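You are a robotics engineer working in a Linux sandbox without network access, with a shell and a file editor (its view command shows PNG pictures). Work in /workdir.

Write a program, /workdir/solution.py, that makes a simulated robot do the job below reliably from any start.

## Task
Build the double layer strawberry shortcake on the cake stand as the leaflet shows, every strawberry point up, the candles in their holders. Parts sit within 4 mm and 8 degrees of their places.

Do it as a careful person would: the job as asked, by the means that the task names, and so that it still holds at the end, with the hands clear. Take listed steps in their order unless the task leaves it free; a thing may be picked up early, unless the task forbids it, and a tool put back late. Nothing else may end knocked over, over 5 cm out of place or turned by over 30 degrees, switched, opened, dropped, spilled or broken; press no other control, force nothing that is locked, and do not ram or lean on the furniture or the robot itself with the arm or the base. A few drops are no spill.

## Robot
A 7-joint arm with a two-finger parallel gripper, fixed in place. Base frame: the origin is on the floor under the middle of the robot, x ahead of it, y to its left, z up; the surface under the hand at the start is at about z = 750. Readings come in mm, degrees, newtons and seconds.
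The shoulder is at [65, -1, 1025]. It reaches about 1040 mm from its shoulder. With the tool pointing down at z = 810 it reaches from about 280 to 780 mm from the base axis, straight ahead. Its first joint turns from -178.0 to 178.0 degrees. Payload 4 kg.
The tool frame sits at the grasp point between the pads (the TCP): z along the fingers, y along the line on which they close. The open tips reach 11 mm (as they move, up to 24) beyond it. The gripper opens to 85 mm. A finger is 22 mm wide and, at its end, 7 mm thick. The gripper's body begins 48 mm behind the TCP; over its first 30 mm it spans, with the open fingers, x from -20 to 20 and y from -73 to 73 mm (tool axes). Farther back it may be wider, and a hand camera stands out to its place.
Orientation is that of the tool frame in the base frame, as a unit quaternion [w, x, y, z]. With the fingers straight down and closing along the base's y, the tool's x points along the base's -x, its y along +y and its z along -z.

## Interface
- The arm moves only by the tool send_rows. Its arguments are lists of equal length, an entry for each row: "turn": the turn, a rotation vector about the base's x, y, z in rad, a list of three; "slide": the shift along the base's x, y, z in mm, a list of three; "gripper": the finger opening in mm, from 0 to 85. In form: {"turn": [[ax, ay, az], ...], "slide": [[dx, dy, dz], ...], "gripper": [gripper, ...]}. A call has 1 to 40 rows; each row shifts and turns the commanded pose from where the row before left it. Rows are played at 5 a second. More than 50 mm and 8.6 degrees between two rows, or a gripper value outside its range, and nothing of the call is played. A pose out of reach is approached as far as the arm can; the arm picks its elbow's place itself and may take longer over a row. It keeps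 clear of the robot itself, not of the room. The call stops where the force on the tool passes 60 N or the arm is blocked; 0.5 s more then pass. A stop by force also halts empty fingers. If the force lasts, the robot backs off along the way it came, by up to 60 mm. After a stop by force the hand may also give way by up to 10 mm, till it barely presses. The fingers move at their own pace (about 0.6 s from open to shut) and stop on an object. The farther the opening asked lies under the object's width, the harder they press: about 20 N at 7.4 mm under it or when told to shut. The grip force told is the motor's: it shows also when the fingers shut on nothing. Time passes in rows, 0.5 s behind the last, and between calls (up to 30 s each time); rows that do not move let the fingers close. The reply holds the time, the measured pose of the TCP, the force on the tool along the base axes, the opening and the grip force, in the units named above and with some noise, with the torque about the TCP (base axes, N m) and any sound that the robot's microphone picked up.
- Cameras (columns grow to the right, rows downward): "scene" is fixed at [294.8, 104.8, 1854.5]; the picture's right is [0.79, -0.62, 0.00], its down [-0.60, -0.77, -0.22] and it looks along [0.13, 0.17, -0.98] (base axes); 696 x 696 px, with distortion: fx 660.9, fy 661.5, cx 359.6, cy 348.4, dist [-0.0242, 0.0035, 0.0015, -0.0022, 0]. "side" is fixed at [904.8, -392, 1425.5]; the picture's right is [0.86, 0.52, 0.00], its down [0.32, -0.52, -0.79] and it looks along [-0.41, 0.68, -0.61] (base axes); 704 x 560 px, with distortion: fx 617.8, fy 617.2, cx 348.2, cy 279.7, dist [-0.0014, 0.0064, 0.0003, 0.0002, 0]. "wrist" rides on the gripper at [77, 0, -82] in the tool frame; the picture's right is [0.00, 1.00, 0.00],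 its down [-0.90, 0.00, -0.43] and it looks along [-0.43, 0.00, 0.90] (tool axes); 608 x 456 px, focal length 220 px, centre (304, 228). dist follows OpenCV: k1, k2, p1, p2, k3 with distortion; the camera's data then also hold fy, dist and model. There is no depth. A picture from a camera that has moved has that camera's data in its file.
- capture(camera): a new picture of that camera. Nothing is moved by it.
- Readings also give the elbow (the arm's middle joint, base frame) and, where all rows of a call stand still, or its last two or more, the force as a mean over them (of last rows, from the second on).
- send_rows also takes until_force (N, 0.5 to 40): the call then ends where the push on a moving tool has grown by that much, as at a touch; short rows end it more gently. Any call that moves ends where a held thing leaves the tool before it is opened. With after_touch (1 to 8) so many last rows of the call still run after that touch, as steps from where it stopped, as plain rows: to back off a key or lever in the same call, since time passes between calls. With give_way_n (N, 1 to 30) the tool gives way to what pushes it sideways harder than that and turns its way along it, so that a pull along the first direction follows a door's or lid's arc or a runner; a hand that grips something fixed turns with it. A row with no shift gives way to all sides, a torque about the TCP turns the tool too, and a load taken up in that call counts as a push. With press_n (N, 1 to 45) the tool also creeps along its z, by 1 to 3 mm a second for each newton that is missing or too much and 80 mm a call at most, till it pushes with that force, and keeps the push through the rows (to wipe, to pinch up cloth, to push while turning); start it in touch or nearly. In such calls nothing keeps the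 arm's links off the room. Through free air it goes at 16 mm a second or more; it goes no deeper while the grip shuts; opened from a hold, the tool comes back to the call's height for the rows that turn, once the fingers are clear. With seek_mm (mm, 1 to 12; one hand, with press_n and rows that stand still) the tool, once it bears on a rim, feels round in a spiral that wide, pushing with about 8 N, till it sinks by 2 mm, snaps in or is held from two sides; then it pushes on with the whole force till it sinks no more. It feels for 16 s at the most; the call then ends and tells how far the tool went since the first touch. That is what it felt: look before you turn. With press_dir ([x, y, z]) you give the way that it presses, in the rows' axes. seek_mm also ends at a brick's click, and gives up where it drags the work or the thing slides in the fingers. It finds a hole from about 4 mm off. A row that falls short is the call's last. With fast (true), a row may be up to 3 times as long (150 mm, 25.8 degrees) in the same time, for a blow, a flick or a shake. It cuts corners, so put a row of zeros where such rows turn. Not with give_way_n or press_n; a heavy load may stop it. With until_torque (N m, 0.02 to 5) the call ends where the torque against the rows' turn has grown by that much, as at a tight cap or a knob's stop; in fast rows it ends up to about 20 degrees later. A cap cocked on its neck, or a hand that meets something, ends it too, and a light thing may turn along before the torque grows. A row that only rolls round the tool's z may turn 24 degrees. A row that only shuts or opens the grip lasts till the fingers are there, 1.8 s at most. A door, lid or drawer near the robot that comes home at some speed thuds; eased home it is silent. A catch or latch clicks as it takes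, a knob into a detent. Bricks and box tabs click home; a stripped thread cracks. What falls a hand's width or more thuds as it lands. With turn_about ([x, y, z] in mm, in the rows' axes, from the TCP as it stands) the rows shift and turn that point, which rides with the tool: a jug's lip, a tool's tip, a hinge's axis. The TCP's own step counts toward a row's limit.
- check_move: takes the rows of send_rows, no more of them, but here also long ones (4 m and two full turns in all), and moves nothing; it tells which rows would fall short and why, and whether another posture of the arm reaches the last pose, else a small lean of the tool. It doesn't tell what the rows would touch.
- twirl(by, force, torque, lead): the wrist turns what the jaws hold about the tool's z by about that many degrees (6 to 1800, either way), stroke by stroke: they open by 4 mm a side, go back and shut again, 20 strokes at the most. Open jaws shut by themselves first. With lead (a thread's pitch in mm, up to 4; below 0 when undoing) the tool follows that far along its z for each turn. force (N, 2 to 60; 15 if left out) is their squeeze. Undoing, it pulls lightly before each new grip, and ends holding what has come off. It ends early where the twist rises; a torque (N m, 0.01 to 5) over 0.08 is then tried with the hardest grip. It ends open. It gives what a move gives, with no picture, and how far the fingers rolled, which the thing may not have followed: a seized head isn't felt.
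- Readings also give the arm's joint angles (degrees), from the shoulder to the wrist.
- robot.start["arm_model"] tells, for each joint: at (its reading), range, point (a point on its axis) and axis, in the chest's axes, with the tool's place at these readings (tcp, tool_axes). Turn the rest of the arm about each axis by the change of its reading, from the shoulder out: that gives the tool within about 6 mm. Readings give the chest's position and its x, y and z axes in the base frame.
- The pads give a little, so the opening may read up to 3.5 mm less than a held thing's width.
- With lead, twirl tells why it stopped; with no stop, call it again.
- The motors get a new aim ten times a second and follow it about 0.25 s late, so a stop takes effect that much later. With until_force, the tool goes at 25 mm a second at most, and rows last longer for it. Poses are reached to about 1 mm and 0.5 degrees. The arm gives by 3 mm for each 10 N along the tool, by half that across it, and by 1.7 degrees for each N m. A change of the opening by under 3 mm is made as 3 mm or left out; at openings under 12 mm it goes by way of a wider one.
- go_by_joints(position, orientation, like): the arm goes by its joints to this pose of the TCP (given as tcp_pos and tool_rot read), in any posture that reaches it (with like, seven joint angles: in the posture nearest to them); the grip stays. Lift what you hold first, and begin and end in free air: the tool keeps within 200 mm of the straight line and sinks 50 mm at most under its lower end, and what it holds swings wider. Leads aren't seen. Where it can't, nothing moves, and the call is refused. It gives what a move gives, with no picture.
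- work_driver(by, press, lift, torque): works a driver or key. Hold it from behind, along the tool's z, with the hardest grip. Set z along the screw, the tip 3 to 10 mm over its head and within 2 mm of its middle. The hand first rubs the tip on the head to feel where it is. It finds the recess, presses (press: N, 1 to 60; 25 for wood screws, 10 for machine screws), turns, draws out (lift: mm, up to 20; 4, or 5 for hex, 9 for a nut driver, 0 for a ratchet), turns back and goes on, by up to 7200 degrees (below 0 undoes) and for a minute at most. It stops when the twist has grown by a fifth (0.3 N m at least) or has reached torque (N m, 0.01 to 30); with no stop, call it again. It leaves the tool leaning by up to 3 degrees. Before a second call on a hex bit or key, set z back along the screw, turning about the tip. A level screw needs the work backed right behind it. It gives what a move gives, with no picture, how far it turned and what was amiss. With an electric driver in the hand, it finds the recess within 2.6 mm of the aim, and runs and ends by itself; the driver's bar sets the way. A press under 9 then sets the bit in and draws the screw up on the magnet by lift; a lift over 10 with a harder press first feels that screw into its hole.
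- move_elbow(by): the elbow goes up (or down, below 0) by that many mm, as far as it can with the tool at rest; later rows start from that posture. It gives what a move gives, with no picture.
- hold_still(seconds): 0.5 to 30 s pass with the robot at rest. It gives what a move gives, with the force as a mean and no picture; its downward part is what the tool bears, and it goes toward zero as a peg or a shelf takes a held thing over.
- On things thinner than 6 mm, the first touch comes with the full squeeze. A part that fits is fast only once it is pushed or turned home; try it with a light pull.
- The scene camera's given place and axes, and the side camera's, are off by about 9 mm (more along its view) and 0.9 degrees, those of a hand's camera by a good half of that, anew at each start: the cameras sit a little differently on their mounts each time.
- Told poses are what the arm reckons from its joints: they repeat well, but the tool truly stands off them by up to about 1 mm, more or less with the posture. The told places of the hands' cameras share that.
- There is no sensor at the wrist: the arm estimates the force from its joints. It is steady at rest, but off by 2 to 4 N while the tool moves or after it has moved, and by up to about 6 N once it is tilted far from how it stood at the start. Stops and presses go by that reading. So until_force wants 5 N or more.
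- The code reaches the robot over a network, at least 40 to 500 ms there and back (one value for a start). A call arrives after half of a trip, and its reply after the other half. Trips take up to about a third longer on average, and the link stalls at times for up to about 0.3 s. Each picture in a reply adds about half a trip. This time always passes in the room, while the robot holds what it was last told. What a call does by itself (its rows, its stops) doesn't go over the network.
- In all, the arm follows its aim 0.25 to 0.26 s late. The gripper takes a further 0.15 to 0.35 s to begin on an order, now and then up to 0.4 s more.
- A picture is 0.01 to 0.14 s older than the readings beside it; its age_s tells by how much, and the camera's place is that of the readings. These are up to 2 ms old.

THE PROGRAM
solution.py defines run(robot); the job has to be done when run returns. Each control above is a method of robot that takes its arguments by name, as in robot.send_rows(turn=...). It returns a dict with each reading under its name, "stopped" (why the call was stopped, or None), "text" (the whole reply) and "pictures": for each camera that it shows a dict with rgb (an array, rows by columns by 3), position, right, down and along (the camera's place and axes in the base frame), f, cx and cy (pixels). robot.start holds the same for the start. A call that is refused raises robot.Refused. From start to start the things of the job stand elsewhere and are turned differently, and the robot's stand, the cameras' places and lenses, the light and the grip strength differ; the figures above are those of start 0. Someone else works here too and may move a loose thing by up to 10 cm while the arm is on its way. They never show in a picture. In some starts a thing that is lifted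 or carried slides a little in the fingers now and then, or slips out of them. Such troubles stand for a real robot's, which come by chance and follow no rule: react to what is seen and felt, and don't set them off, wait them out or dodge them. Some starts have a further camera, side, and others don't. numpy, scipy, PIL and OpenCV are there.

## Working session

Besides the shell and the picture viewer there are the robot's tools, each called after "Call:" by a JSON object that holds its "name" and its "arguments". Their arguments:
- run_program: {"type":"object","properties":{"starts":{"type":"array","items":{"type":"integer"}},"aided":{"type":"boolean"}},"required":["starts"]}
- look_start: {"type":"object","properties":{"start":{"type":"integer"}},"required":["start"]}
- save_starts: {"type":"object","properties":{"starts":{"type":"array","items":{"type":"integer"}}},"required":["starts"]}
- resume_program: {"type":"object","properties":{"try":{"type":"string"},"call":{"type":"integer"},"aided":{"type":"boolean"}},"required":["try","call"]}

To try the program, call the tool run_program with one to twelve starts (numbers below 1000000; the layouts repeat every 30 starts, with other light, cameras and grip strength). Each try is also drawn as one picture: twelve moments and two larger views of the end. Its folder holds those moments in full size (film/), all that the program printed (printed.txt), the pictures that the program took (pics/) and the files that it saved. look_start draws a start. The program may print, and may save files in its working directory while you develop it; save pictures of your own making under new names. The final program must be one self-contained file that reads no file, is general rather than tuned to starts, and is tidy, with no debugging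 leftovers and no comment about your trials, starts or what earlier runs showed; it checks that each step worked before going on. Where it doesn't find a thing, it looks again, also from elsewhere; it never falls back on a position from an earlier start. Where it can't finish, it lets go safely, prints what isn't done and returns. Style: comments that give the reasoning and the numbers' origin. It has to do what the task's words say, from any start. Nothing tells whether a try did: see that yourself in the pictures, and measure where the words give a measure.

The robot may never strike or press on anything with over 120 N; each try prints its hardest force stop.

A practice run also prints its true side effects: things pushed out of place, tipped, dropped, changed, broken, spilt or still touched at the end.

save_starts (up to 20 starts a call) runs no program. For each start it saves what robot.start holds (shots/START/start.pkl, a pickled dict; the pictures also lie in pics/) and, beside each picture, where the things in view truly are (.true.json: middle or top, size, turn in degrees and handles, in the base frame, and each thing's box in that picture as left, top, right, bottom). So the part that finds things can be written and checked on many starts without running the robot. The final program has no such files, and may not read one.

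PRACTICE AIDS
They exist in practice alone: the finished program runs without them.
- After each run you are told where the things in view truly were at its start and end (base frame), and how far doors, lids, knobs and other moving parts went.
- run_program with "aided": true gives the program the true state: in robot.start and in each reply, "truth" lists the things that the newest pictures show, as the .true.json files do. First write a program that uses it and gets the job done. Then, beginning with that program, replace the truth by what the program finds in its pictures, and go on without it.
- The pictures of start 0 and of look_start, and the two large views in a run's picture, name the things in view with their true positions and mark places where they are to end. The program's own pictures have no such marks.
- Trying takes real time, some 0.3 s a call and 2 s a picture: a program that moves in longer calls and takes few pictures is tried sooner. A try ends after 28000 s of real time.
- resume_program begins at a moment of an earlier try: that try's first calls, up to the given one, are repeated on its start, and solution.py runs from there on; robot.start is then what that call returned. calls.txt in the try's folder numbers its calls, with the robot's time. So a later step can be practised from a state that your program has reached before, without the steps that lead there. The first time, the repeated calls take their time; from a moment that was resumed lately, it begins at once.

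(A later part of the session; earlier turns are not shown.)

```bash
cd /workdir && cat src/p1*.py src/p2*.py src/p3*.py
```

```text
import contextlib
import itertools
from collections import namedtuple

import cv2
import numpy as np
from scipy import ndimage
from scipy.optimize import least_squares
from scipy.spatial.transform import Rotation

# ---------------------------------------------------------------------------------------------
# Geometry. Lengths are in mm, angles in degrees, forces in N, all in the base frame.
# ---------------------------------------------------------------------------------------------

UP = np.array([0., 0., 1.])
Pose = namedtuple('Pose', 'pos rot')


def flat(azimuth, length=1.):
    """The level vector of this direction and length."""
    return length * np.array([np.cos(np.radians(azimuth)), np.sin(np.radians(azimuth)), 0.])


def azimuth_of(vector):
    return np.degrees(np.arctan2(vector[1], vector[0]))


def wrap(angle, period=360.):
    return (angle + period / 2) % period - period / 2


def at(point, z):
    """The point, moved to the height z."""
    return np.array([point[0], point[1], z], float)


def apart(a, b):
    """The distance of two points as seen from above."""
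    return float(np.hypot(a[0] - b[0], a[1] - b[1]))


def spin(axis, angle):
    return Rotation.from_rotvec(np.radians(angle) * np.asarray(axis, float)).as_matrix()


def standing(pos, yaw=0.):
    return Pose(np.array(pos, float), spin(UP, yaw))


def pointed(pos, axis):
    """A pose of a round thing whose own z lies along `axis`."""
    return Pose(pos, spin(flat(azimuth_of(axis) + 90), np.degrees(np.arctan2(np.hypot(*axis[:2]), axis[2]))))


def yaw_of(pose):
    return azimuth_of(pose.rot[:, 0])


def tilt_of(pose):
    return np.degrees(np.arccos(np.clip(pose.rot[2, 2], -1, 1)))


def placed(pose, points):
    """Points of a body's own frame, for the body at this pose."""
    return pose.pos + np.asarray(points, float) @ pose.rot.T


def chain(outer, inner):
    return Pose(placed(outer, inner.pos), outer.rot @ inner.rot)


def inverse(pose):
    return Pose(-pose.pos @ pose.rot, pose.rot.T)


def turned(pose, rot, pivot):
    return Pose(pivot + rot @ (pose.pos - pivot), rot @ pose.rot)


def shifted(pose, by):
    return Pose(pose.pos + by, pose.rot)


def between(start, end, share):
    turn = Rotation.from_matrix(end.rot @ start.rot.T).as_rotvec(degrees=True)
    return Pose(start.pos + (end.pos - start.pos) * share, spin(turn, share) @ start.rot)


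def varied(pose, change):
    """The pose, shifted by change[:3] and turned by change[3:] along and about its own axes."""
    return chain(pose, Pose(change[:3], spin(change[3:], 1.)))


# ---------------------------------------------------------------------------------------------
# The kit. Sizes were measured in calibrated hand-camera pictures and by touch. Where a thing
# stands, and how high the board lies, is never assumed: that is looked up in every run.
# ---------------------------------------------------------------------------------------------

STAND_RADIUS = 122.7
RIM_HEIGHT = 28.7         # the stand's rim, above the board
DISH_HEIGHT = 24.2        # the floor of its dish, above the board
TIN_RADIUS = 62.          # each layer waits on an upturned tin that stands loose on the board
TIN_HEIGHT = 28.
LAYER_RADIUS = 97.5
LAYER_THICKNESS = 38.     # a layer's frame sits in the middle of its upper face
PEAK_HEIGHT = 32.6        # the cream peaks of the bottom layer, which carry the top layer
HOLDER_HEIGHT = 14.2
BERRY_WIDTH = 27.4
CANDLE_FOOT = 9.          # above the board, while the candle stands in its socket
SOCKET_DEPTH = 13.        # so much of it is hidden there, and again in its holder

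PEAKS = [flat(22.5 + 45 * k, 80.) for k in range(8)]
GAPS = [flat(45 * k, 76.) for k in range(8)]          # the lower berries go between the peaks
RINGS = [flat(60 * k, 72.) for k in range(6)]         # the upper ones into rings of cream
HOLDERS = [flat(90 + 120 * k, 27.) for k in range(3)]

# A shape is a list of convex parts. `contrast` is the mix of red, green and blue that is higher
# inside the part's outline than outside it, or None where the light decides which side is darker.
Part = namedtuple('Part', 'cloud contrast')


def lathe(profile, contrast, centre=np.zeros(3), steps=36):
    """A round part, from its (height, radius) pairs."""
    angles = np.linspace(0, 360, steps, endpoint=False)
    return Part(np.array([centre + flat(a, r) + z * UP for z, r in profile for a in angles]), contrast)


STAND = [lathe([(RIM_HEIGHT, STAND_RADIUS)], (-1, 0, 1), steps=120)]
PEAK_PARTS = [[lathe([(3.4, 15.5), (30.4, 10.2)], None, 1.007 * peak)] for peak in PEAKS]
MOUND = [lathe([(10., 37.3)], None, steps=60)]   # of cream, in the middle of the bottom layer
HOLDER_PARTS = ([lathe([(HOLDER_HEIGHT, 4.3)], (-1, -1, 0), holder) for holder in HOLDERS]
                + [lathe([(0, 7.7), (HOLDER_HEIGHT, 7.7)], (0, 1, -1.2), holder) for holder in HOLDERS])
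RING_PARTS = [[lathe([(4.8, 14.4)], (-1, -1, -1), ring), lathe([(5.6, 20.6)], (1, 1, 1), ring)] for ring in RINGS]
BERRY = [lathe([(-1.2, 5.9), (.8, 8.5), (2.3, 10.6), (3.8, 12.1), (6, 13.2), (8.2, 13.6), (11, 13.7), (13.5, 13.3),
                (16, 12.5), (19.6, 11), (23.7, 8.8), (26.5, 6.8), (28.9, 4.6)], (.6, -1, 0))]
# A candle's frame sits at its foot. Besides the whole of it, there is what stands out of a socket
# or holder, and what stands out of the fingers.
CANDLE = [lathe([(0, 2.), (3, 3.8), (65.5, 3.8), (68.5, 2.)], (1, -2, 1), steps=24)]
CANDLE_TOP = [lathe([(SOCKET_DEPTH, 3.85), (65.5, 3.8), (68.5, 2.)], (1, -2, 1), steps=24)]
CANDLE_END = [lathe([(0, 2.), (3, 3.8), (28, 3.8)], (1, -2, 1), steps=24)]


class Layer:
    """A sponge layer, and where it was last seen. It serves wherever a pose does."""

    pos = rot = None
    tin = None         # the middle of its tin's upper face
    touched = False    # until it is, it lies right over that tin

    @property
    def pose(self):
        return Pose(self.pos, self.rot)

    def note(self, pose):
        self.pos, self.rot = pose
        if not self.touched:
            self.tin = self.pos - LAYER_THICKNESS * UP

    def deform(self, strain):
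        """From now on, all that is on the layer is taken to be moved by this matrix."""
        self.shape = [Part(part.cloud @ strain, part.contrast) for part in type(self).shape]
        self.knobs = [knob @ strain for knob in type(self).knobs]


class BottomLayer(Layer):
    shape = sum(PEAK_PARTS, []) + MOUND
    marks = list(zip(PEAKS, PEAK_PARTS))   # these show how far it is squashed
    period = 45                            # it looks the same after a turn by so much
    places = GAPS                          # of its berries
    # What it is nudged by: the knobs, their width, and how high above the layer the tips meet them.
    knobs, knob_width, knob_height = PEAKS, 26.5, 8.
    friction_radius = 82.                  # from how far pushes of known length turn it


class TopLayer(Layer):
    shape = HOLDER_PARTS + sum(RING_PARTS, [])
    marks = list(zip(RINGS, RING_PARTS))
    period = 120
    places = RINGS
    knobs, knob_width, knob_height = HOLDERS, 15.4, 6.
    friction_radius = 59.

    def deform(self, strain):
        """Its berries have to go where the rings went."""
        super().deform(strain)
        self.places = [ring @ strain for ring in RINGS]


class View:
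    """A picture and its camera. `mount` corrects the told camera pose, in the camera's axes."""

    def __init__(self, picture, mount=np.zeros(6)):
        axes = np.column_stack([picture['right'], picture['down'], picture['along']])
        self.told = Pose(np.array(picture['position'], float), Rotation.from_matrix(axes).as_matrix())
        self.camera = varied(self.told, mount)
        self.focal = np.array([picture['f'], picture.get('fy', picture['f'])])
        # The told centre counts from the corner of the first pixel, arrays from its middle.
        self.centre = np.array([picture['cx'], picture['cy']]) - .5
        self.rgb = cv2.GaussianBlur(picture['rgb'].astype(np.float32), (0, 0), .7)
        # Ratios of colours are differences of logarithms; the offset calms the grain in the dark.
        self.log = np.log(self.rgb + 10)

    def project(self, points, camera=None):
        camera = self.camera if camera is None else camera
        local = (points - camera.pos) @ camera.rot
        return local[..., :2] / np.maximum(local[..., 2:], 1.) * self.focal + self.centre

    def ray(self, pixel):
        return self.camera.rot @ np.append((pixel - self.centre) / self.focal, 1.)

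    def on_level(self, pixel, z):
        ray = self.ray(pixel)
        return self.camera.pos + ray * (z - self.camera.pos[2]) / ray[2]

    def shows(self, pixels, margin=2):
        size = np.array(self.rgb.shape[1::-1])
        return np.all((pixels >= margin) & (pixels < size - 1 - margin), axis=-1)


def sample(image, pixels):
    """The image's values at an array (rows, columns, 2) of pixels."""
    return cv2.remap(image, pixels.astype(np.float32), None, cv2.INTER_LINEAR, borderMode=cv2.BORDER_REPLICATE)


def outline(view, part, pose):
    """Evenly spread points on a part's outline, in the body's frame, and their outward normals in the picture."""
    pixels = view.project(placed(pose, part.cloud))
    corner = cv2.convexHull(pixels.astype(np.float32), returnPoints=False).ravel()
    corner = np.append(corner, corner[0])
    sides = np.diff(pixels[corner], axis=0)
    length = np.linalg.norm(sides, axis=1) + 1e-9
    ends = np.cumsum(length)
    along = np.linspace(0, ends[-1], int(np.clip(ends[-1] / 2.5, 20, 160)), endpoint=False)
    k = np.searchsorted(ends, along)
    rest = ((ends[k] - along) / length[k])[:, None]
    points = part.cloud[corner[k]] * rest + part.cloud[corner[k + 1]] * (1 - rest)
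    return points, sides[k, ::-1] * [1, -1] / length[k, None]


Edges = namedtuple('Edges', 'view points normals pixels weights')


def find_edges(view, shape, pose, reach):
    """For each point of the outline, the strongest step of colour within `reach` pixels across it."""
    offsets = np.arange(-reach - 1, reach + 1.01, .5)
    middles = offsets[1:-1]
    found = []
    for part in shape:
        points, normals = outline(view, part, pose)
        pixels = view.project(placed(pose, points))
        profile = sample(view.rgb, pixels[:, None] + normals[:, None] * offsets[:, None])
        step = profile[:, :-2] - profile[:, 2:]
        step = np.linalg.norm(step, axis=2) if part.contrast is None else np.maximum(step @ part.contrast, 1e-6)
        best = middles[np.argmax(step * np.exp(-.5 * (middles / reach) ** 2), axis=1)]
        step = step * (abs(middles - best[:, None]) <= 1.5)
        height = step.max(axis=1)
        crest = np.maximum(step - .5 * height[:, None], 0) + 1e-9
        # Faint steps count less; 3 grey levels a pixel is about the cameras' grain.
        weights = np.minimum(height / max(np.median(height), 3.), 1.) * view.shows(pixels)
        found.append((points, normals, pixels + normals * (crest @ middles / crest.sum(axis=1))[:, None], weights))
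    return Edges(view, *map(np.concatenate, zip(*found)))


def edge_gaps(edges, pose, camera=None):
    """How many pixels each found edge lies inside the body's outline."""
    return ((edges.view.project(placed(pose, edges.points), camera) - edges.pixels) * edges.normals).sum(axis=1)


def fit(views, shape, pose, free, reaches=(6, 3, 2)):
    """Moves a shape's outline onto the edges in the pictures. `free` lists the entries of `varied`
    that may change. Returns the pose and the share of the outline that then lies on an edge."""
    basis = np.eye(6)[list(free)]
    for reach in reaches:
        found = [find_edges(view, shape, pose, reach) for view in views]
        weights = np.concatenate([edges.weights for edges in found])

        def gaps(x):
            return np.concatenate([edge_gaps(edges, varied(pose, x @ basis)) for edges in found])

        # The faint pull toward no change keeps a freedom that the pictures do not show at rest.
        x = least_squares(lambda x: np.append(weights * gaps(x), .02 * x), np.zeros(len(basis)),
                          loss='cauchy', f_scale=reach / 4, max_nfev=15).x
        share = np.mean(weights * (abs(gaps(x)) < 1))
        pose = varied(pose, x @ basis)
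    return pose, share


def blobs(mask, least):
    """The pixels of each patch of the mask that has at least so many."""
    labels, _ = ndimage.label(ndimage.binary_fill_holes(mask))
    found = []
    for k, box in enumerate(ndimage.find_objects(labels)):
        rows, columns = np.nonzero(labels[box] == k + 1)
        if len(rows) >= least:
            found.append(np.column_stack([columns + box[1].start, rows + box[0].start]))
    return found


def find_discs(view, mix, z, radius, around, span, hidden=.25):
    """Level discs whose `mix` of log colours is higher than that of their surroundings, the clearest
    first, as (contrast, centre). The contrast must hold all the way round but for the `hidden`
    share, which the corners of the leaflet and the links of the arm do not manage."""
    cell = 4
    steps = np.arange(-span - radius, span + radius, cell)
    grid = np.dstack([*np.meshgrid(steps + around[0], steps + around[1]), np.full((len(steps),) * 2, z)])
    pixels = view.project(grid)
    plan = ndimage.gaussian_filter(sample(view.log @ np.float32(mix), pixels), 1.)

    def beside(angle, distance):
        return np.roll(plan, -np.round(flat(angle, distance / cell)[1::-1]).astype(int), axis=(0, 1))

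    falls = [beside(a, radius - 12) - beside(a, radius + 12) for a in range(0, 360, 15)]
    score = np.quantile(falls, hidden, axis=0) + .1 * np.mean(falls, axis=0)
    score *= view.shows(pixels) & (np.linalg.norm(grid[..., :2] - around[:2], axis=2) < span)
    peaks = (score == ndimage.maximum_filter(score, int(2 * radius / cell))) & (score > .1)
    return sorted(zip(score[peaks], grid[peaks]), key=lambda disc: -disc[0])


def fit_layer(view, layer, z, span=21):
    """Fits a layer that lies level at this height, within `span` of where it was and turned any way.
    Returns its pose, and by how many standard deviations that beats the other poses tried."""
    slopes = np.dstack([cv2.Sobel(view.log, -1, *order) for order in ((1, 0), (0, 1))])
    edginess = ndimage.gaussian_filter(np.sqrt(np.linalg.norm(slopes, axis=2)), 1.)
    edginess -= ndimage.gaussian_filter(edginess, 5.)
    if isinstance(layer, BottomLayer):   # its berries would pass for peaks
        edginess[ndimage.binary_dilation(red_mask(view), iterations=4)] = 0
    steps = np.arange(-span, span + 1, 3.)
    shifts = np.array([[x, y, 0] for x in steps for y in steps])
    poses = [standing(at(layer.pos, z), yaw_of(layer) + turn) for turn in np.arange(-layer.period / 2, layer.period / 2, 2.5)]
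    outlines = [placed(pose, np.concatenate([outline(view, part, pose)[0] for part in layer.shape])) for pose in poses]
    scores = np.array([sample(edginess, view.project(points + shifts[:, None])).mean(axis=1) for points in outlines])
    turn, shift = np.unravel_index(scores.argmax(), scores.shape)
    pose, _ = fit([view], layer.shape, shifted(poses[turn], shifts[shift]), (0, 1, 5), (4, 3, 2, 2))
    return pose, (scores.max() - scores.mean()) / scores.std()


def fit_holders(view, top):
    """The top layer's pose by its holders alone, for work on them from close by."""
    return fit([view], top.shape[:len(HOLDER_PARTS)], top.pose, (0, 1), (4, 2))[0]


def strain_of(view, layer):
    """A pinch can leave the whole sponge a few percent narrower, which takes its marks out of their
    circle. Returns that as a matrix. Up to 0.7 % is what a layer that was never touched seems to have."""
    spots = np.array([spot[:2] for spot, _ in layer.marks])
    seen = np.array([placed(chain(inverse(layer), fit([view], parts, layer.pose, (0, 1))[0]), spot)[:2] for spot, parts in layer.marks])
    _, (wide, narrow), axes = np.linalg.svd(np.linalg.lstsq(spots, seen, rcond=None)[0])
    across = at(axes[1], 0)
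    return np.eye(3) - max(1 - narrow / wide - .007, 0) * np.outer(across, across)


def pinkness(view):
    """log(R B / G G): about 0 for wood, cream and steel, 0.5 to 0.9 for the candles, over 1 for the
    berries and under -0.6 for the holders. The median takes out the camera's colour cast."""
    pink = view.log @ np.float32([1, -2, 1])
    return pink - np.median(pink)


def red_mask(view):
    """Berries are the only things both pinker than a candle and twice as red as blue."""
    red = (pinkness(view) > .6) & (view.log[..., 0] - view.log[..., 2] > .75)
    return ndimage.binary_opening(ndimage.binary_fill_holes(red), iterations=2)


def pink_mask(view):
    pink = (pinkness(view) > .35) & (view.log[..., 0] - view.log[..., 2] < .9) & (view.rgb[..., 0] > 60)
    return pink & ~ndimage.binary_dilation(red_mask(view), iterations=4)


def covered(view, shape, spots):
    """The pixels of things that stand at these spots, with a margin of three."""
    mask = np.zeros(view.rgb.shape[:2], np.uint8)
    for spot in spots:
        pixels = view.project(spot + shape[0].cloud)
        if view.shows(pixels).any():
            cv2.fillConvexPoly(mask, cv2.convexHull(np.clip(pixels, -2000, 2000).round().astype(np.int32)), 1)
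    return ndimage.binary_dilation(mask, iterations=3)


def crossing(views, patches):
    """The point that is nearest to the rays through the middles of the patches."""
    rays = [view.ray(patch.mean(axis=0)) for view, patch in zip(views, patches)]
    across = [np.eye(3) - np.outer(ray, ray) / (ray @ ray) for ray in rays]
    return np.linalg.solve(sum(across), sum(a @ view.camera.pos for a, view in zip(across, views)))


def fit_stray_berry(views, patches):
    """Tries the berry standing, lying in eight directions and upside down, and keeps the best fit.
    Its outline is nearly round from any side, so a close call goes to standing, as most do."""
    middle = crossing(views, patches)
    axes = [UP, -UP] + [flat(azimuth) for azimuth in range(0, 360, 45)]
    return max((fit(views, BERRY, pointed(middle - 13 * axis, axis), range(5), (5, 3, 2, 2)) for axis in axes),
               key=lambda fitted: fitted[1] + .07 * (tilt_of(fitted[0]) < 12))


def fit_stray_candle(views, patches):
    """The candle lies in the plane through each camera and the long axis of its patch. Its ends are
    shaped alike, so the wick has to tell which is the top."""
    planes = []
    for view, patch in zip(views, patches):
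        middle = patch.mean(axis=0)
        _, spread, axes = np.linalg.svd(patch - middle, full_matrices=False)
        planes.append(np.cross(view.ray(middle), view.ray(middle + axes[0] * (spread[0] - spread[1]))))
    axis = np.linalg.svd(planes)[2][-1]
    middle = crossing(views, patches)
    # Where an end is hidden, the middle of the patch is not that of the candle.
    pose, share = max((fit(views, CANDLE, pointed(middle - half * axis, axis), range(5)) for half in (34, 24, 44)),
                      key=lambda fitted: fitted[1])

    def wick(candle):   # how much the line 2 to 6 mm beyond the top differs from both its sides
        total = 0.
        for view in views:
            pixels = view.project(placed(candle, np.outer(np.linspace(70.5, 74.5, 9), UP)))
            along = pixels[-1] - pixels[0]
            across = 2.5 * along[::-1] * [1, -1] / (np.linalg.norm(along) + 1e-9)
            left, line, right = sample(view.log, np.array([pixels - across, pixels, pixels + across])).mean(axis=2)
            total += np.sqrt(np.maximum((line - left) * (line - right), 0)).mean()
        return total

    return max(pose, pointed(placed(pose, 68.5 * UP), -pose.rot[:, 2]), key=wick), share


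# `area` is the least that counts as such a thing in a picture, in square mm: a third of a berry,
# and a fifth of a candle. `radius` is the height of its middle when it lies.
Kind = namedtuple('Kind', 'name shape mask area radius fit')
BERRIES = Kind('berry', BERRY, red_mask, 210., 13., fit_stray_berry)
CANDLES = Kind('candle', CANDLE, pink_mask, 100., 4., fit_stray_candle)


def find_rims(view, board, around, span=150, hidden=.25):
    """Roughly where the picture shows the stand, by its blue rim: a list of one place or none."""
    discs = find_discs(view, (-1, 0, 1), board + RIM_HEIGHT, STAND_RADIUS, around, span, hidden)
    # The rim's contrast with the board is about 0.6.
    return [at(centre, board) for contrast, centre in discs[:1] if contrast > .3]


def calibrate(views, stand):
    """Finds how the hand camera sits on its mount, from berries that stand on the board and were seen
    from many sides, and from the stand's wide rim, which tells distances best. Returns that and the
    berries' places, or None."""
    board = stand.pos[2]
    shapes, spots, sightings = [], [], []
    for view in views:
        targets = [(BERRY, at(view.on_level(patch.mean(axis=0), board + 13), board), (4, 2), .7)
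                   for patch in blobs(red_mask(view), 50) if view.shows(patch, 4).all()]
        targets += [(STAND, spot, (10, 4, 2), .8) for spot in find_rims(view, board, stand.pos)]
        for shape, spot, reaches, least in targets:
            pose, share = fit([view], shape, standing(spot), (0, 1, 2), reaches)
            if share > least and abs(pose.pos[2] - board) < 40:
                # The berries stand 7 cm apart, and the uncorrected camera errs by less than 3 cm.
                if all(apart(spot, other) > 30 for other in spots):
                    shapes.append(shape)
                    spots.append(spot)
                k = np.argmin([apart(spot, other) for other in spots])
                sightings.append((k, find_edges(view, shape, pose, 2)))
    if len(sightings) < 2 * len(spots) or len(spots) < 6:
        return None

    def gaps(x):
        return np.concatenate([edges.weights * edge_gaps(edges, standing(at(x[6 + 2 * k:], board)),
                                                         varied(edges.view.told, x[:6])) for k, edges in sightings])

    x = np.append(np.zeros(6), np.array(spots)[:, :2])
    for loss in ('soft_l1', 'cauchy'):   # the second one lets go of a thing that was moved meanwhile
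        x = least_squares(gaps, x, loss=loss, f_scale=.5, x_scale='jac', max_nfev=40).x
    if np.median(abs(gaps(x))) > .5:
        return None
    return x[:6], [at(spot, board) for shape, spot in zip(shapes, x[6:].reshape(-1, 2)) if shape is BERRY]
```

```bash
cd /workdir && cat src/p4*.py src/p5*.py
```

```text
# ---------------------------------------------------------------------------------------------
# The arm
# ---------------------------------------------------------------------------------------------

SHOULDER = np.array([60., 0., 1025.])
CAMERA = np.array([77., 0., -82.])   # the hand camera, in the tool frame
TIP = 23.5                           # nearly shut fingers reach so far beyond the TCP


class Trouble(Exception):
    """A step did not work."""


class Dropped(Trouble):
    """What was held has left the fingers."""


def pointing(azimuth, lean=0.):
    """Tool axes with the fingers down and the camera toward `azimuth`; `lean` swings the tips that way."""
    return spin(flat(azimuth - 90), lean) @ np.column_stack([flat(azimuth), flat(azimuth - 90), -UP])


def facing(azimuth, point, period=180.):
    """Of the azimuths that are a period apart, the one that points most nearly away from the robot."""
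    return azimuth_of(point) + wrap(azimuth - azimuth_of(point), period)


def camera_at(point, azimuth, lean):
    """The tool pose that puts the hand camera at this point."""
    rot = pointing(azimuth, lean)
    return Pose(point - rot @ CAMERA, rot)


def backed(pose, by):
    """The tool pose, drawn back along its fingers."""
    return shifted(pose, -by * pose.rot[:, 2])


def twist_of(pose):
    """How far the last joint is turned from facing outward. It ends at half a turn."""
    return wrap(azimuth_of(pose.rot[:, 1]) + 90 - azimuth_of(pose.pos))


def reachable(pose):
    """The tool pose, drawn toward the robot as far as need be. By the arm's model the wrist is
    310 mm behind the TCP, and gets 735 mm from the shoulder."""
    arm = backed(pose, 310).pos - SHOULDER
    beyond = np.hypot(*arm[:2]) - np.sqrt(max(733 ** 2 - arm[2] ** 2, 0))
    return shifted(pose, flat(azimuth_of(arm), -max(beyond, 0)))


def in_reach(pose):
    return abs(twist_of(pose)) < 150 and apart(reachable(pose).pos, pose.pos) == 0


def hand_points(opening):
    """Points on the outside of the hand, in the tool frame: the pads, the knuckles, the body with
    the wrist behind it, and the camera. The task gives the first three; the rest is generous."""
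    half = opening / 2
    pads = [(x, side * y, z) for x in (-11, -4, 4, 11) for y in (half, half + 7) for z in (TIP, 12, 0, -12) for side in (1, -1)]
    knuckles = [(x, side * (half + y), z) for x in (-18, -6, 6, 18) for y, z in ((18, -16), (31, -30), (31, -48), (15, -48), (0, -48))
                for side in (1, -1)]
    body = [flat(a, 46) - depth * UP for a in range(0, 360, 20) for depth in range(78, 260, 20)]
    camera = [CAMERA + (x, y, z) for x in (-20, 0, 20) for y in (-30, -15, 0, 15, 30) for z in (-25, 10)]
    return np.vstack([pads, knuckles, body, camera])


def ease(rows):
    """The share of a move that is done after each row, starting and ending gently."""
    return (1 - np.cos(np.linspace(0, np.pi, rows + 1)[1:])) / 2


def line(start, end, speed=170.):
    """A pose for each row of a straight move; at most 34 mm and 7.6 degrees a row, under the robot's limits."""
    turn = np.degrees(Rotation.from_matrix(end.rot @ start.rot.T).magnitude())
    seconds = max(np.linalg.norm(end.pos - start.pos) / speed, turn / 38) * np.pi / 2
    return [between(start, end, share) for share in ease(int(5 * seconds) + 1)]


def hop(start, end):
    """The rows of a quick move that rises 20 mm above its higher end, crosses over and comes down.
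    The three parts overlap, which saves time and keeps what is held from swinging."""
    rows = max(12, len(line(start, Pose(at(end.pos, start.pos[2]), end.rot), 210.)))
    across = [between(start, end, share) for share in np.pad(ease(rows), (3, 1), constant_values=(0, 1))]
    first, last = start.pos[2], end.pos[2]
    top = max(first, last) + 20
    heights = np.concatenate([first + (top - first) * ease(7), np.full(rows - 7, top), top + (last - top) * ease(4)])
    return [Pose(at(row.pos, z), row.rot) for row, z in zip(across, heights)]


class Hand:
    def __init__(self, robot):
        self.robot = robot
        self.readings = robot.start
        self.opening = 85.             # the order that goes with every row
        self.load = np.zeros((0, 3))   # while a thing is held: points on its outside, in the tool frame,
        self.confirm = None            # and a function that tells whether it still is

    @property
    def pose(self):
        w, x, y, z = self.readings['tool_rot']
        return Pose(np.array(self.readings['tcp_pos'], float), Rotation.from_quat([x, y, z, w]).as_matrix())

    @property
    def width(self):
        return self.readings['width']

    @property
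    def squeeze(self):
        return self.readings['grip_force']

    def holds(self):
        """Empty fingers read up to 0.2 N, or the motor's full force once they are shut."""
        return self.squeeze > .25 and self.width > 3

    def wait(self, seconds):
        self.readings = self.robot.hold_still(seconds=seconds)

    def mean_squeeze(self, count):
        """The grip force scatters by 0.3 N, so it is read several times, half a second apart."""
        forces = [self.squeeze]
        while len(forces) < count:
            self.wait(.5)
            forces.append(self.squeeze)
        return np.mean(forces)

    def grip(self, opening, rows=2):
        self.opening = float(opening)
        still = [[0., 0., 0.]] * rows
        self.readings = self.robot.send_rows(turn=still, slide=still, gripper=[self.opening] * rows)

    def carry(self, load=(), confirm=None):
        self.load, self.confirm = np.reshape(load, (-1, 3)), confirm or self.holds

    def forget(self):
        self.load, self.confirm = np.zeros((0, 3)), None

    def release(self, opening):
        self.forget()
        self.grip(opening, 3)

    def follow(self, poses, **options):
        """Plays the poses as rows. Returns False where a touch that was asked for ended them."""
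        # The last row is repeated, as the arm follows a quarter of a second late.
        poses = [reachable(pose) for pose in poses + poses[-1:] * 2]
        end = poses[-1]
        while poses:
            steps = list(zip([self.pose] + poses, poses[:40]))
            self.readings = self.robot.send_rows(
                turn=[Rotation.from_matrix(b.rot @ a.rot.T).as_rotvec().tolist() for a, b in steps],
                slide=[(b.pos - a.pos).tolist() for a, b in steps], gripper=[self.opening] * len(steps), **options)
            done, stopped = len(steps), self.readings['stopped']
            if stopped and 'left the tool' in stopped:
                # A soft thing that settles in the grip sets this stop off too: then go on from the nearest row.
                self.wait(.5)
                done = 1 + np.argmin([np.linalg.norm(b.pos - self.pose.pos) + 100 * np.linalg.norm(b.rot - self.pose.rot)
                                      for _, b in steps])
            elif stopped and options:
                return False
            elif stopped:
                raise Trouble(f'the arm was stopped ({stopped})')
            if self.confirm and (stopped or not self.holds()) and not self.confirm():
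                self.forget()
                raise Dropped('what was held slipped out of the fingers')
            poses = poses[done:]
            if poses and (stopped or np.linalg.norm(poses[0].pos - self.pose.pos) > 48):
                poses[:1] = line(self.pose, poses[0])   # the arm first catches up with its rows
        if np.linalg.norm(self.pose.pos - end.pos) > 10:
            raise Trouble('a place is out of reach')
        return True

    def move(self, pose, speed=170., **options):
        return self.follow(line(self.pose, pose, speed), **options)

    def rise(self, by, speed=100.):
        self.move(shifted(self.pose, by * UP), speed)

    def settle(self, pose):
        """A move ends up to 1 mm off, but the reading is good to 0.1 mm, so the rest can be made up."""
        for _ in range(3):
            if np.linalg.norm(self.pose.pos - pose.pos) < .3:
                break
            self.move(pose, 30.)

    def way_to(self, pose):
        """The rows of a straight move. A long turn goes by way of facing outward, as the last joint must.
        Before or after a deep lean the turn is made with the fingers down, or the wrist would flip over."""
        start = self.pose
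        twists = np.linspace(twist_of(start), twist_of(pose), 3)
        if abs(tilt_of(pose) - tilt_of(start)) < 50:
            twists = twists[1:2] if np.ptp(twists) > 140 else []
        middle = (start.pos + pose.pos) / 2
        stops = [start] + [Pose(middle, pointing(azimuth_of(middle) + twist)) for twist in twists] + [pose]
        return [row for a, b in zip(stops, stops[1:]) for row in line(a, b)]

    def flipped(self):
        """A wrist that has flipped over leaves the last joint too little travel."""
        return abs(self.readings['joint angles'][4]) > 90

    def swing(self, pose):
        """Goes by the joints, into the elbow-up posture from which the whole board is in reach."""
        x, y, z, w = Rotation.from_matrix(pose.rot).as_quat()
        self.readings = self.robot.go_by_joints(position=pose.pos.tolist(), orientation=[w, x, y, z],
                                                like=[float(azimuth_of(pose.pos)), 20, 0, 90, 0, 70, 0])


# ---------------------------------------------------------------------------------------------
# Where things are, and how the hand gets about between them
# ---------------------------------------------------------------------------------------------

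TABLE = 750.     # as the task gives it, roughly; only the first looks rest on it
LEAFLET = 165.   # its foot stands so far behind the middle of the stand, and it leans back by 30 degrees


class Bench:
    def __init__(self, robot):
        self.robot = robot
        self.hand = Hand(robot)
        self.mount = np.zeros(6)
        self.board = TABLE + 10
        self.stand = None        # its pose, as last seen
        self.bottom = BottomLayer()
        self.top = TopLayer()
        self.heading = 0.        # the direction of the row in which the kit is laid out
        self.behind = np.zeros(3)   # across that row, toward the leaflet
        self.headway = 110.      # whatever is not known yet stays under this height above the board
        self.loose = {'berry': [], 'candle': []}     # feet of those that stand ready to be taken
        self.fixed = {'berry': [], 'candle': []}     # feet of those that stand in view on the cake
        self.dismissed = []      # spots that held nothing when looked at closely
        self.strength = None     # the gripper's full force

    # ----- getting about -----

    def floors(self):
        """What things can rest on, as upright cylinders: the middle of the top, and the radius."""
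        floors = [(at(self.stand.pos, self.board + DISH_HEIGHT), STAND_RADIUS)]
        for layer in (self.bottom, self.top):
            floors += [(layer.tin, TIN_RADIUS), (layer.pos, LAYER_RADIUS)]
        return floors

    def posts(self):
        """All that the hand could run into, in the same form."""
        posts = self.floors() + [(at(self.stand.pos, self.board + RIM_HEIGHT), STAND_RADIUS), (self.bottom.pos + 25 * UP, 38.)]
        posts += [(placed(self.bottom, peak + height * UP), radius) for peak in PEAKS for height, radius in ((12, 15.5), (PEAK_HEIGHT, 13))]
        posts += [(placed(self.top, ring + 5.6 * UP), 20.6) for ring in RINGS]
        posts += [(placed(self.top, holder + HOLDER_HEIGHT * UP), 7.7) for holder in HOLDERS]
        posts += [(foot + 30 * UP, BERRY_WIDTH / 2) for foot in self.loose['berry'] + self.fixed['berry']]
        posts += [(foot + 77 * UP, 5.) for foot in self.loose['candle'] + self.fixed['candle']]
        if self.behind.any():   # the leaflet, as a flight of steps that are nearly straight
            posts += [(self.stand.pos + (LEAFLET + .57 * height + 3000) * self.behind + (height + 30) * UP, 3000.)
                      for height in range(0, 270, 30)]
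        return posts

    def headroom(self, poses, points, margin, blankets=()):
        """For each tool pose, how far the points are above all that lies under them or within `margin` beside them."""
        tops, radii = map(np.array, zip(*self.posts(), *blankets))
        rooms = []
        for pose in poses:
            world = placed(pose, points)
            under = np.linalg.norm(world[:, None, :2] - tops[:, :2], axis=2) < radii + margin
            rooms.append(np.min(world[:, 2] - np.where(under, tops[:, 2], self.board).max(axis=1)))
        return np.array(rooms)

    def withdraw(self):
        """Takes the empty hand up over everything, the leaflet included, and into its usual posture."""
        hand = self.hand
        with contextlib.suppress(Trouble):
            hand.move(Pose(at(hand.pose.pos, max(hand.pose.pos[2], self.board + 330)), hand.pose.rot))
        if hand.flipped() and hand.pose.pos[2] > self.board + 250:
            hand.swing(reachable(Pose(hand.pose.pos, pointing(azimuth_of(hand.pose.pos)))))

    def travel(self, pose, opening=None):
        """Goes to the pose, or to as far above it as is clear by 12 mm, with the fingers at this opening.
        The way stays low, so that a thing that slips out does not fall far."""
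        hand = self.hand
        if hand.flipped() and not hand.confirm:
            self.withdraw()
        opening = hand.opening if opening is None else opening
        way = [hand.pose] + hand.way_to(pose)
        blankets = [(self.stand.pos + self.headway * UP, 2000.), (self.bottom.pos + PEAK_HEIGHT * UP, LAYER_RADIUS),
                    (self.top.pos + HOLDER_HEIGHT * UP, LAYER_RADIUS)]
        points = np.vstack([hand_points(opening), hand_points(hand.opening), hand.load])
        for _ in range(2):   # once more, as a row that is raised may have to come nearer, over something else
            spots = np.array([row.pos for row in way])
            clear = spots[:, 2] - self.headroom(way, points, 15., blankets) + 12
            # It climbs at 45 degrees and is up 25 mm early, since the arm cuts corners.
            gone = np.append(0, np.cumsum(np.linalg.norm(np.diff(spots[:, :2], axis=0), axis=1)))
            heights = np.max(clear - np.maximum(abs(gone[:, None] - gone) - 25, 0), axis=1)
            way = [reachable(Pose(at(row.pos, max(row.pos[2], height)), row.rot)) for row, height in zip(way, heights)]
        if way[0].pos[2] > hand.pose.pos[2] + 3:
            way[:1] = line(hand.pose, way[0], 120.)
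        hand.opening = opening
        hand.follow(way)

    # ----- looking -----

    def look(self):
        return View(self.robot.capture(camera='wrist')['pictures']['wrist'], self.mount)

    def look_down(self, point, height=205., lean=10.):
        """From 205 mm up a layer fills the part of the picture that the open fingers leave free."""
        self.travel(camera_at(point + height * UP, azimuth_of(point), lean), None if self.hand.confirm else 85.)
        return self.look()

    def lookouts(self):
        """Views from high above that together cover the board and all sides of the cake."""
        for along, behind in ((0, -110), (-250, -70), (250, -70), (-170, 100), (170, 100), (0, -220)):
            yield self.look_down(self.stand.pos + flat(self.heading, along) + behind * self.behind, 350., 14.)

    def stand_guesses(self):
        """Rough places of the stand: by the fixed cameras, and where the arm hides it, by the hand's."""
        for picture in self.robot.start['pictures'].values():
            yield from find_rims(View(picture), self.board, np.zeros(3), 900)
        for turn in (0, 45, -45, 90, -90):
            azimuth = azimuth_of(self.robot.start['tcp_pos']) + turn
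            self.hand.swing(camera_at(flat(azimuth, 560) + (TABLE + 450) * UP, azimuth, 15))
            yield from find_rims(self.look(), self.board, np.zeros(3), 900)

    def overview(self):
        """Finds the stand and the two layers, roughly, from high above. Returns the picture."""
        for guess in self.stand_guesses():
            # From a little nearer than the stand, the berries in front of it are clear of the fingers.
            azimuth = azimuth_of(guess)
            self.hand.swing(camera_at(at(guess - flat(azimuth, 70), TABLE + 440), azimuth, 15))
            self.hand.wait(.5)
            view = self.look()
            for stand in find_rims(view, self.board, guess):
                discs = find_discs(view, (0, 0, 1), self.board + TIN_HEIGHT + LAYER_THICKNESS, LAYER_RADIUS, guess, 450)
                layers = [centre for _, centre in discs if apart(centre, stand) > 200][:2]
                if len(layers) == 2:
                    # Only the top layer has yellow holders near its middle.
                    around = np.array([[7 * UP + flat(a, r) for a in range(0, 360, 5)] for r in range(15, 45, 3)])
                    layers.sort(key=lambda centre: sample(pinkness(view), view.project(centre + around)).min())
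                    self.stand = standing(stand)
                    self.top.note(standing(layers[0]))
                    self.bottom.note(standing(layers[1]))
                    return view
        raise Trouble('the stand and the two layers were not found')

    def feel_height(self):
        """Pictures tell heights only to 2 mm, too little for a pinch that ends 2 mm above the sponge.
        So the shut fingers touch the empty dish; shutting them also shows the gripper's full force.
        Returns a picture of the stand."""
        hand = self.hand
        for _ in range(3):
            dish = Pose(self.stand.pos + (DISH_HEIGHT + TIP) * UP, pointing(azimuth_of(self.stand.pos)))
            self.travel(shifted(dish, 120 * UP), 0.)
            hand.move(shifted(dish, 25 * UP))
            self.strength = hand.squeeze
            touched = not hand.move(shifted(dish, -30 * UP), 8., until_force=6)
            board = hand.pose.pos[2] - TIP - DISH_HEIGHT
            hand.rise(110)
            # Had the stand been moved meanwhile, the touch may have been on its rim.
            view = self.look_down(self.stand.pos, 330.)
            for stand in find_rims(view, self.board, self.stand.pos):
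                self.stand = standing(stand)
                if touched and apart(stand, dish.pos) < 70:
                    self.board, self.stand = board, standing(at(stand, board))
                    return view
        raise Trouble('the dish of the stand was not felt')

    def calibrate_camera(self, views):
        """The told camera pose is off by several mm, more than a ring or a holder forgives. The
        berries beside each layer serve as targets; pictures of them are added to the given ones."""
        overview = views[0]
        spots = [overview.on_level(patch.mean(axis=0), self.board + 13) for patch in blobs(red_mask(overview), 50)]
        # Those printed on the leaflet seem to lie far behind the stand.
        spots = [spot for spot in spots
                 if apart(spot, self.stand.pos) < 500 and apart(spot, np.zeros(2)) < apart(self.stand.pos, np.zeros(2)) + 100]
        if not spots:
            raise Trouble('no berries were found')
        for layer, poses in ((self.bottom, ((0, 28), (-80, -12), (80, 20))), (self.top, ((80, -12), (0, 0), (-80, 20)))) * 2:
            group = np.mean(sorted(spots, key=lambda spot: apart(spot, layer.pos))[:7], axis=0)
            for twist, lean in poses:
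                azimuth = azimuth_of(group) + twist
                self.travel(camera_at(group - 235 * pointing(azimuth, lean - 14)[:, 2], azimuth, lean), 85.)
                views.append(self.look())
            found = layer is self.top and calibrate(views, self.stand)
            if found:
                self.mount, self.loose['berry'] = found
                for view in views:
                    view.camera = varied(view.told, self.mount)
                return
        raise Trouble('the hand camera could not be calibrated')

    def find_stand(self):
        for height in (270., 270., 360.):
            view = self.look_down(at(self.stand.pos, self.board), height)
            for stand in find_rims(view, self.board, self.stand.pos, hidden=.45):   # a layer may lie across the rim
                moved = apart(stand, self.stand.pos)
                self.stand, share = fit([view], STAND, standing(stand), (0, 1), (10, 4, 2))
                if share > .4 and moved < 30:
                    return
        raise Trouble('the stand was not found')

    def find_layer(self, layer, *levels):
        """Notes the pose of a layer that lies level at one of these heights, and returns the picture.
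        Where it is not just where it was, looks round for it."""
        # The best of thousands of wrong poses leads by 3 to 7, a bare layer by 10 to 25. In between, it looks again.
        for height, span, sure in ((205., 21, 9), (205., 39, 9), (300., 39, 9), (205., 39, 8), (205., 21, 6.7)):
            # At the edge of its reach the arm has to lean outward.
            view = self.look_down(at(layer.pos, levels[0]), height, 18. if apart(layer.pos, np.zeros(2)) > 720 else 10.)
            pose, lead = max((fit_layer(view, layer, z, span) for z in levels), key=lambda fitted: fitted[1])
            if lead > 6.7:
                layer.note(pose)
                if lead > sure:
                    return view
            else:
                for _, centre in find_discs(view, (0, 0, 1), levels[0], LAYER_RADIUS, layer.pos, 130)[:1]:
                    layer.note(Pose(centre, layer.rot))
        raise Trouble('a sponge layer was not found lying level')

    def approach(self, layer, pose, opening=None):
        """Brings the tool to a pose just over a layer, and returns a picture from there. If that does
        not show the layer where it was, it is looked up anew, and the hand follows it."""
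        self.travel(pose, opening)
        view, before = self.look(), layer.pos
        if apart(fit_layer(view, layer, before[2])[0].pos, before) < 4:
            return view
        self.find_layer(layer, before[2])
        by = layer.pos - before
        if apart(before, self.stand.pos) < 25:   # it went with the stand, and so did all else on it
            self.stand = shifted(self.stand, by)
            self.fixed = {name: [foot + by for foot in feet] for name, feet in self.fixed.items()}
            if layer is self.top:
                self.bottom.note(shifted(self.bottom, by))
        self.travel(shifted(pose, by), opening)
        return self.look()

    def survey(self):
        views = [self.overview(), self.feel_height()]
        self.calibrate_camera(views)
        on_tin = self.board + TIN_HEIGHT + LAYER_THICKNESS
        self.find_layer(self.top, on_tin)
        self.find_stand()
        self.find_layer(self.bottom, on_tin)
        self.heading = azimuth_of(self.top.pos - self.bottom.pos)
        self.behind = flat(facing(self.heading + 90, self.stand.pos))
        self.find_candles(views)
        if len(self.loose['candle']) < len(HOLDERS):
            self.find_candles(self.lookouts())
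        if len(self.loose['candle']) >= len(HOLDERS):
            self.headway = 30.   # now only a berry can turn up where none was
        # The berries beside the bottom layer go first: that frees the way to its tin.
        self.loose['berry'].sort(key=lambda spot: -apart(spot, self.top.pos))

    # ----- things that are not where they should be -----

    def unknown(self, view, kind):
        """The patches of this kind's colour that no known thing accounts for."""
        known = covered(view, kind.shape, self.loose[kind.name] + self.fixed[kind.name])
        return blobs(kind.mask(view) & ~known, 25)

    def on_bench(self, spot):
        return apart(spot, self.stand.pos) < 550 and (spot - self.stand.pos) @ self.behind < LEAFLET

    def find_candles(self, views):
        """Notes the candles that stand in their sockets."""
        foot = self.board + CANDLE_FOOT
        for view in views:
            for patch in self.unknown(view, CANDLES):
                # The middle of what shows of such a candle is 41 mm above its foot.
                candle, share = fit([view], CANDLE_TOP, standing(at(view.on_level(patch.mean(axis=0), foot + 41), foot)), (0, 1), (4, 2))
                if share > .7 and self.on_bench(candle.pos) and all(apart(candle.pos, other) > 20 for other in self.loose['candle']):
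                    self.loose['candle'].append(candle.pos)
            if len(self.loose['candle']) >= len(HOLDERS):
                return

    def sightings(self, view, kind):
        """Where the unknown things of this kind lie that the picture shows."""
        spots = []
        for patch in self.unknown(view, kind):
            pixel = patch.mean(axis=0)
            hits = [view.on_level(pixel, top[2] + kind.radius) for top, _ in self.floors()]
            hits = [hit for hit, (top, radius) in zip(hits, self.floors()) if apart(hit, top) < radius]
            spot = max(hits + [view.on_level(pixel, self.board + kind.radius)], key=lambda hit: hit[2])
            x, y, depth = (spot - view.camera.pos) @ view.camera.rot
            area = len(patch) * (depth / view.focal[0]) ** 2 * depth / np.linalg.norm([x, y, depth])
            if area > kind.area and self.on_bench(spot) and sum(apart(spot, other) < 25 for other in self.dismissed) < 2:
                spots.append(spot)
        return spots

    def inspect(self, kind, spot):
        """The pose of a thing that may lie any way, from views on three sides of it, or None."""
        for turn in (0, 60):
            azimuth = azimuth_of(spot) + turn
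            views, patches = [], []
            for ahead, aside in ((-25, 110), (65, 0), (-25, -110)):
                self.travel(camera_at(spot + flat(azimuth, ahead) + flat(azimuth + 90, aside) + 160 * UP, azimuth, 5), 60.)
                view = self.look()
                misses = [(apart(view.on_level(patch.mean(axis=0), spot[2]), spot), patch) for patch in self.unknown(view, kind)]
                near = [patch for miss, patch in misses if miss < 60]
                if near:
                    views.append(view)
                    patches.append(max(near, key=len))
            if len(views) > 1:
                pose, share = kind.fit(views, patches)
                if share > .5:
                    return pose
        self.dismissed.append(spot)
        return None

    def find_stray(self, kind):
        """Looks for a thing that fell or was moved: from here first, then from all round. Returns its pose, or None."""
        for view in itertools.chain([self.look()], self.lookouts()):
            for spot in self.sightings(view, kind):
                pose = self.inspect(kind, spot)
                if pose is not None:
                    return pose
        return None
```

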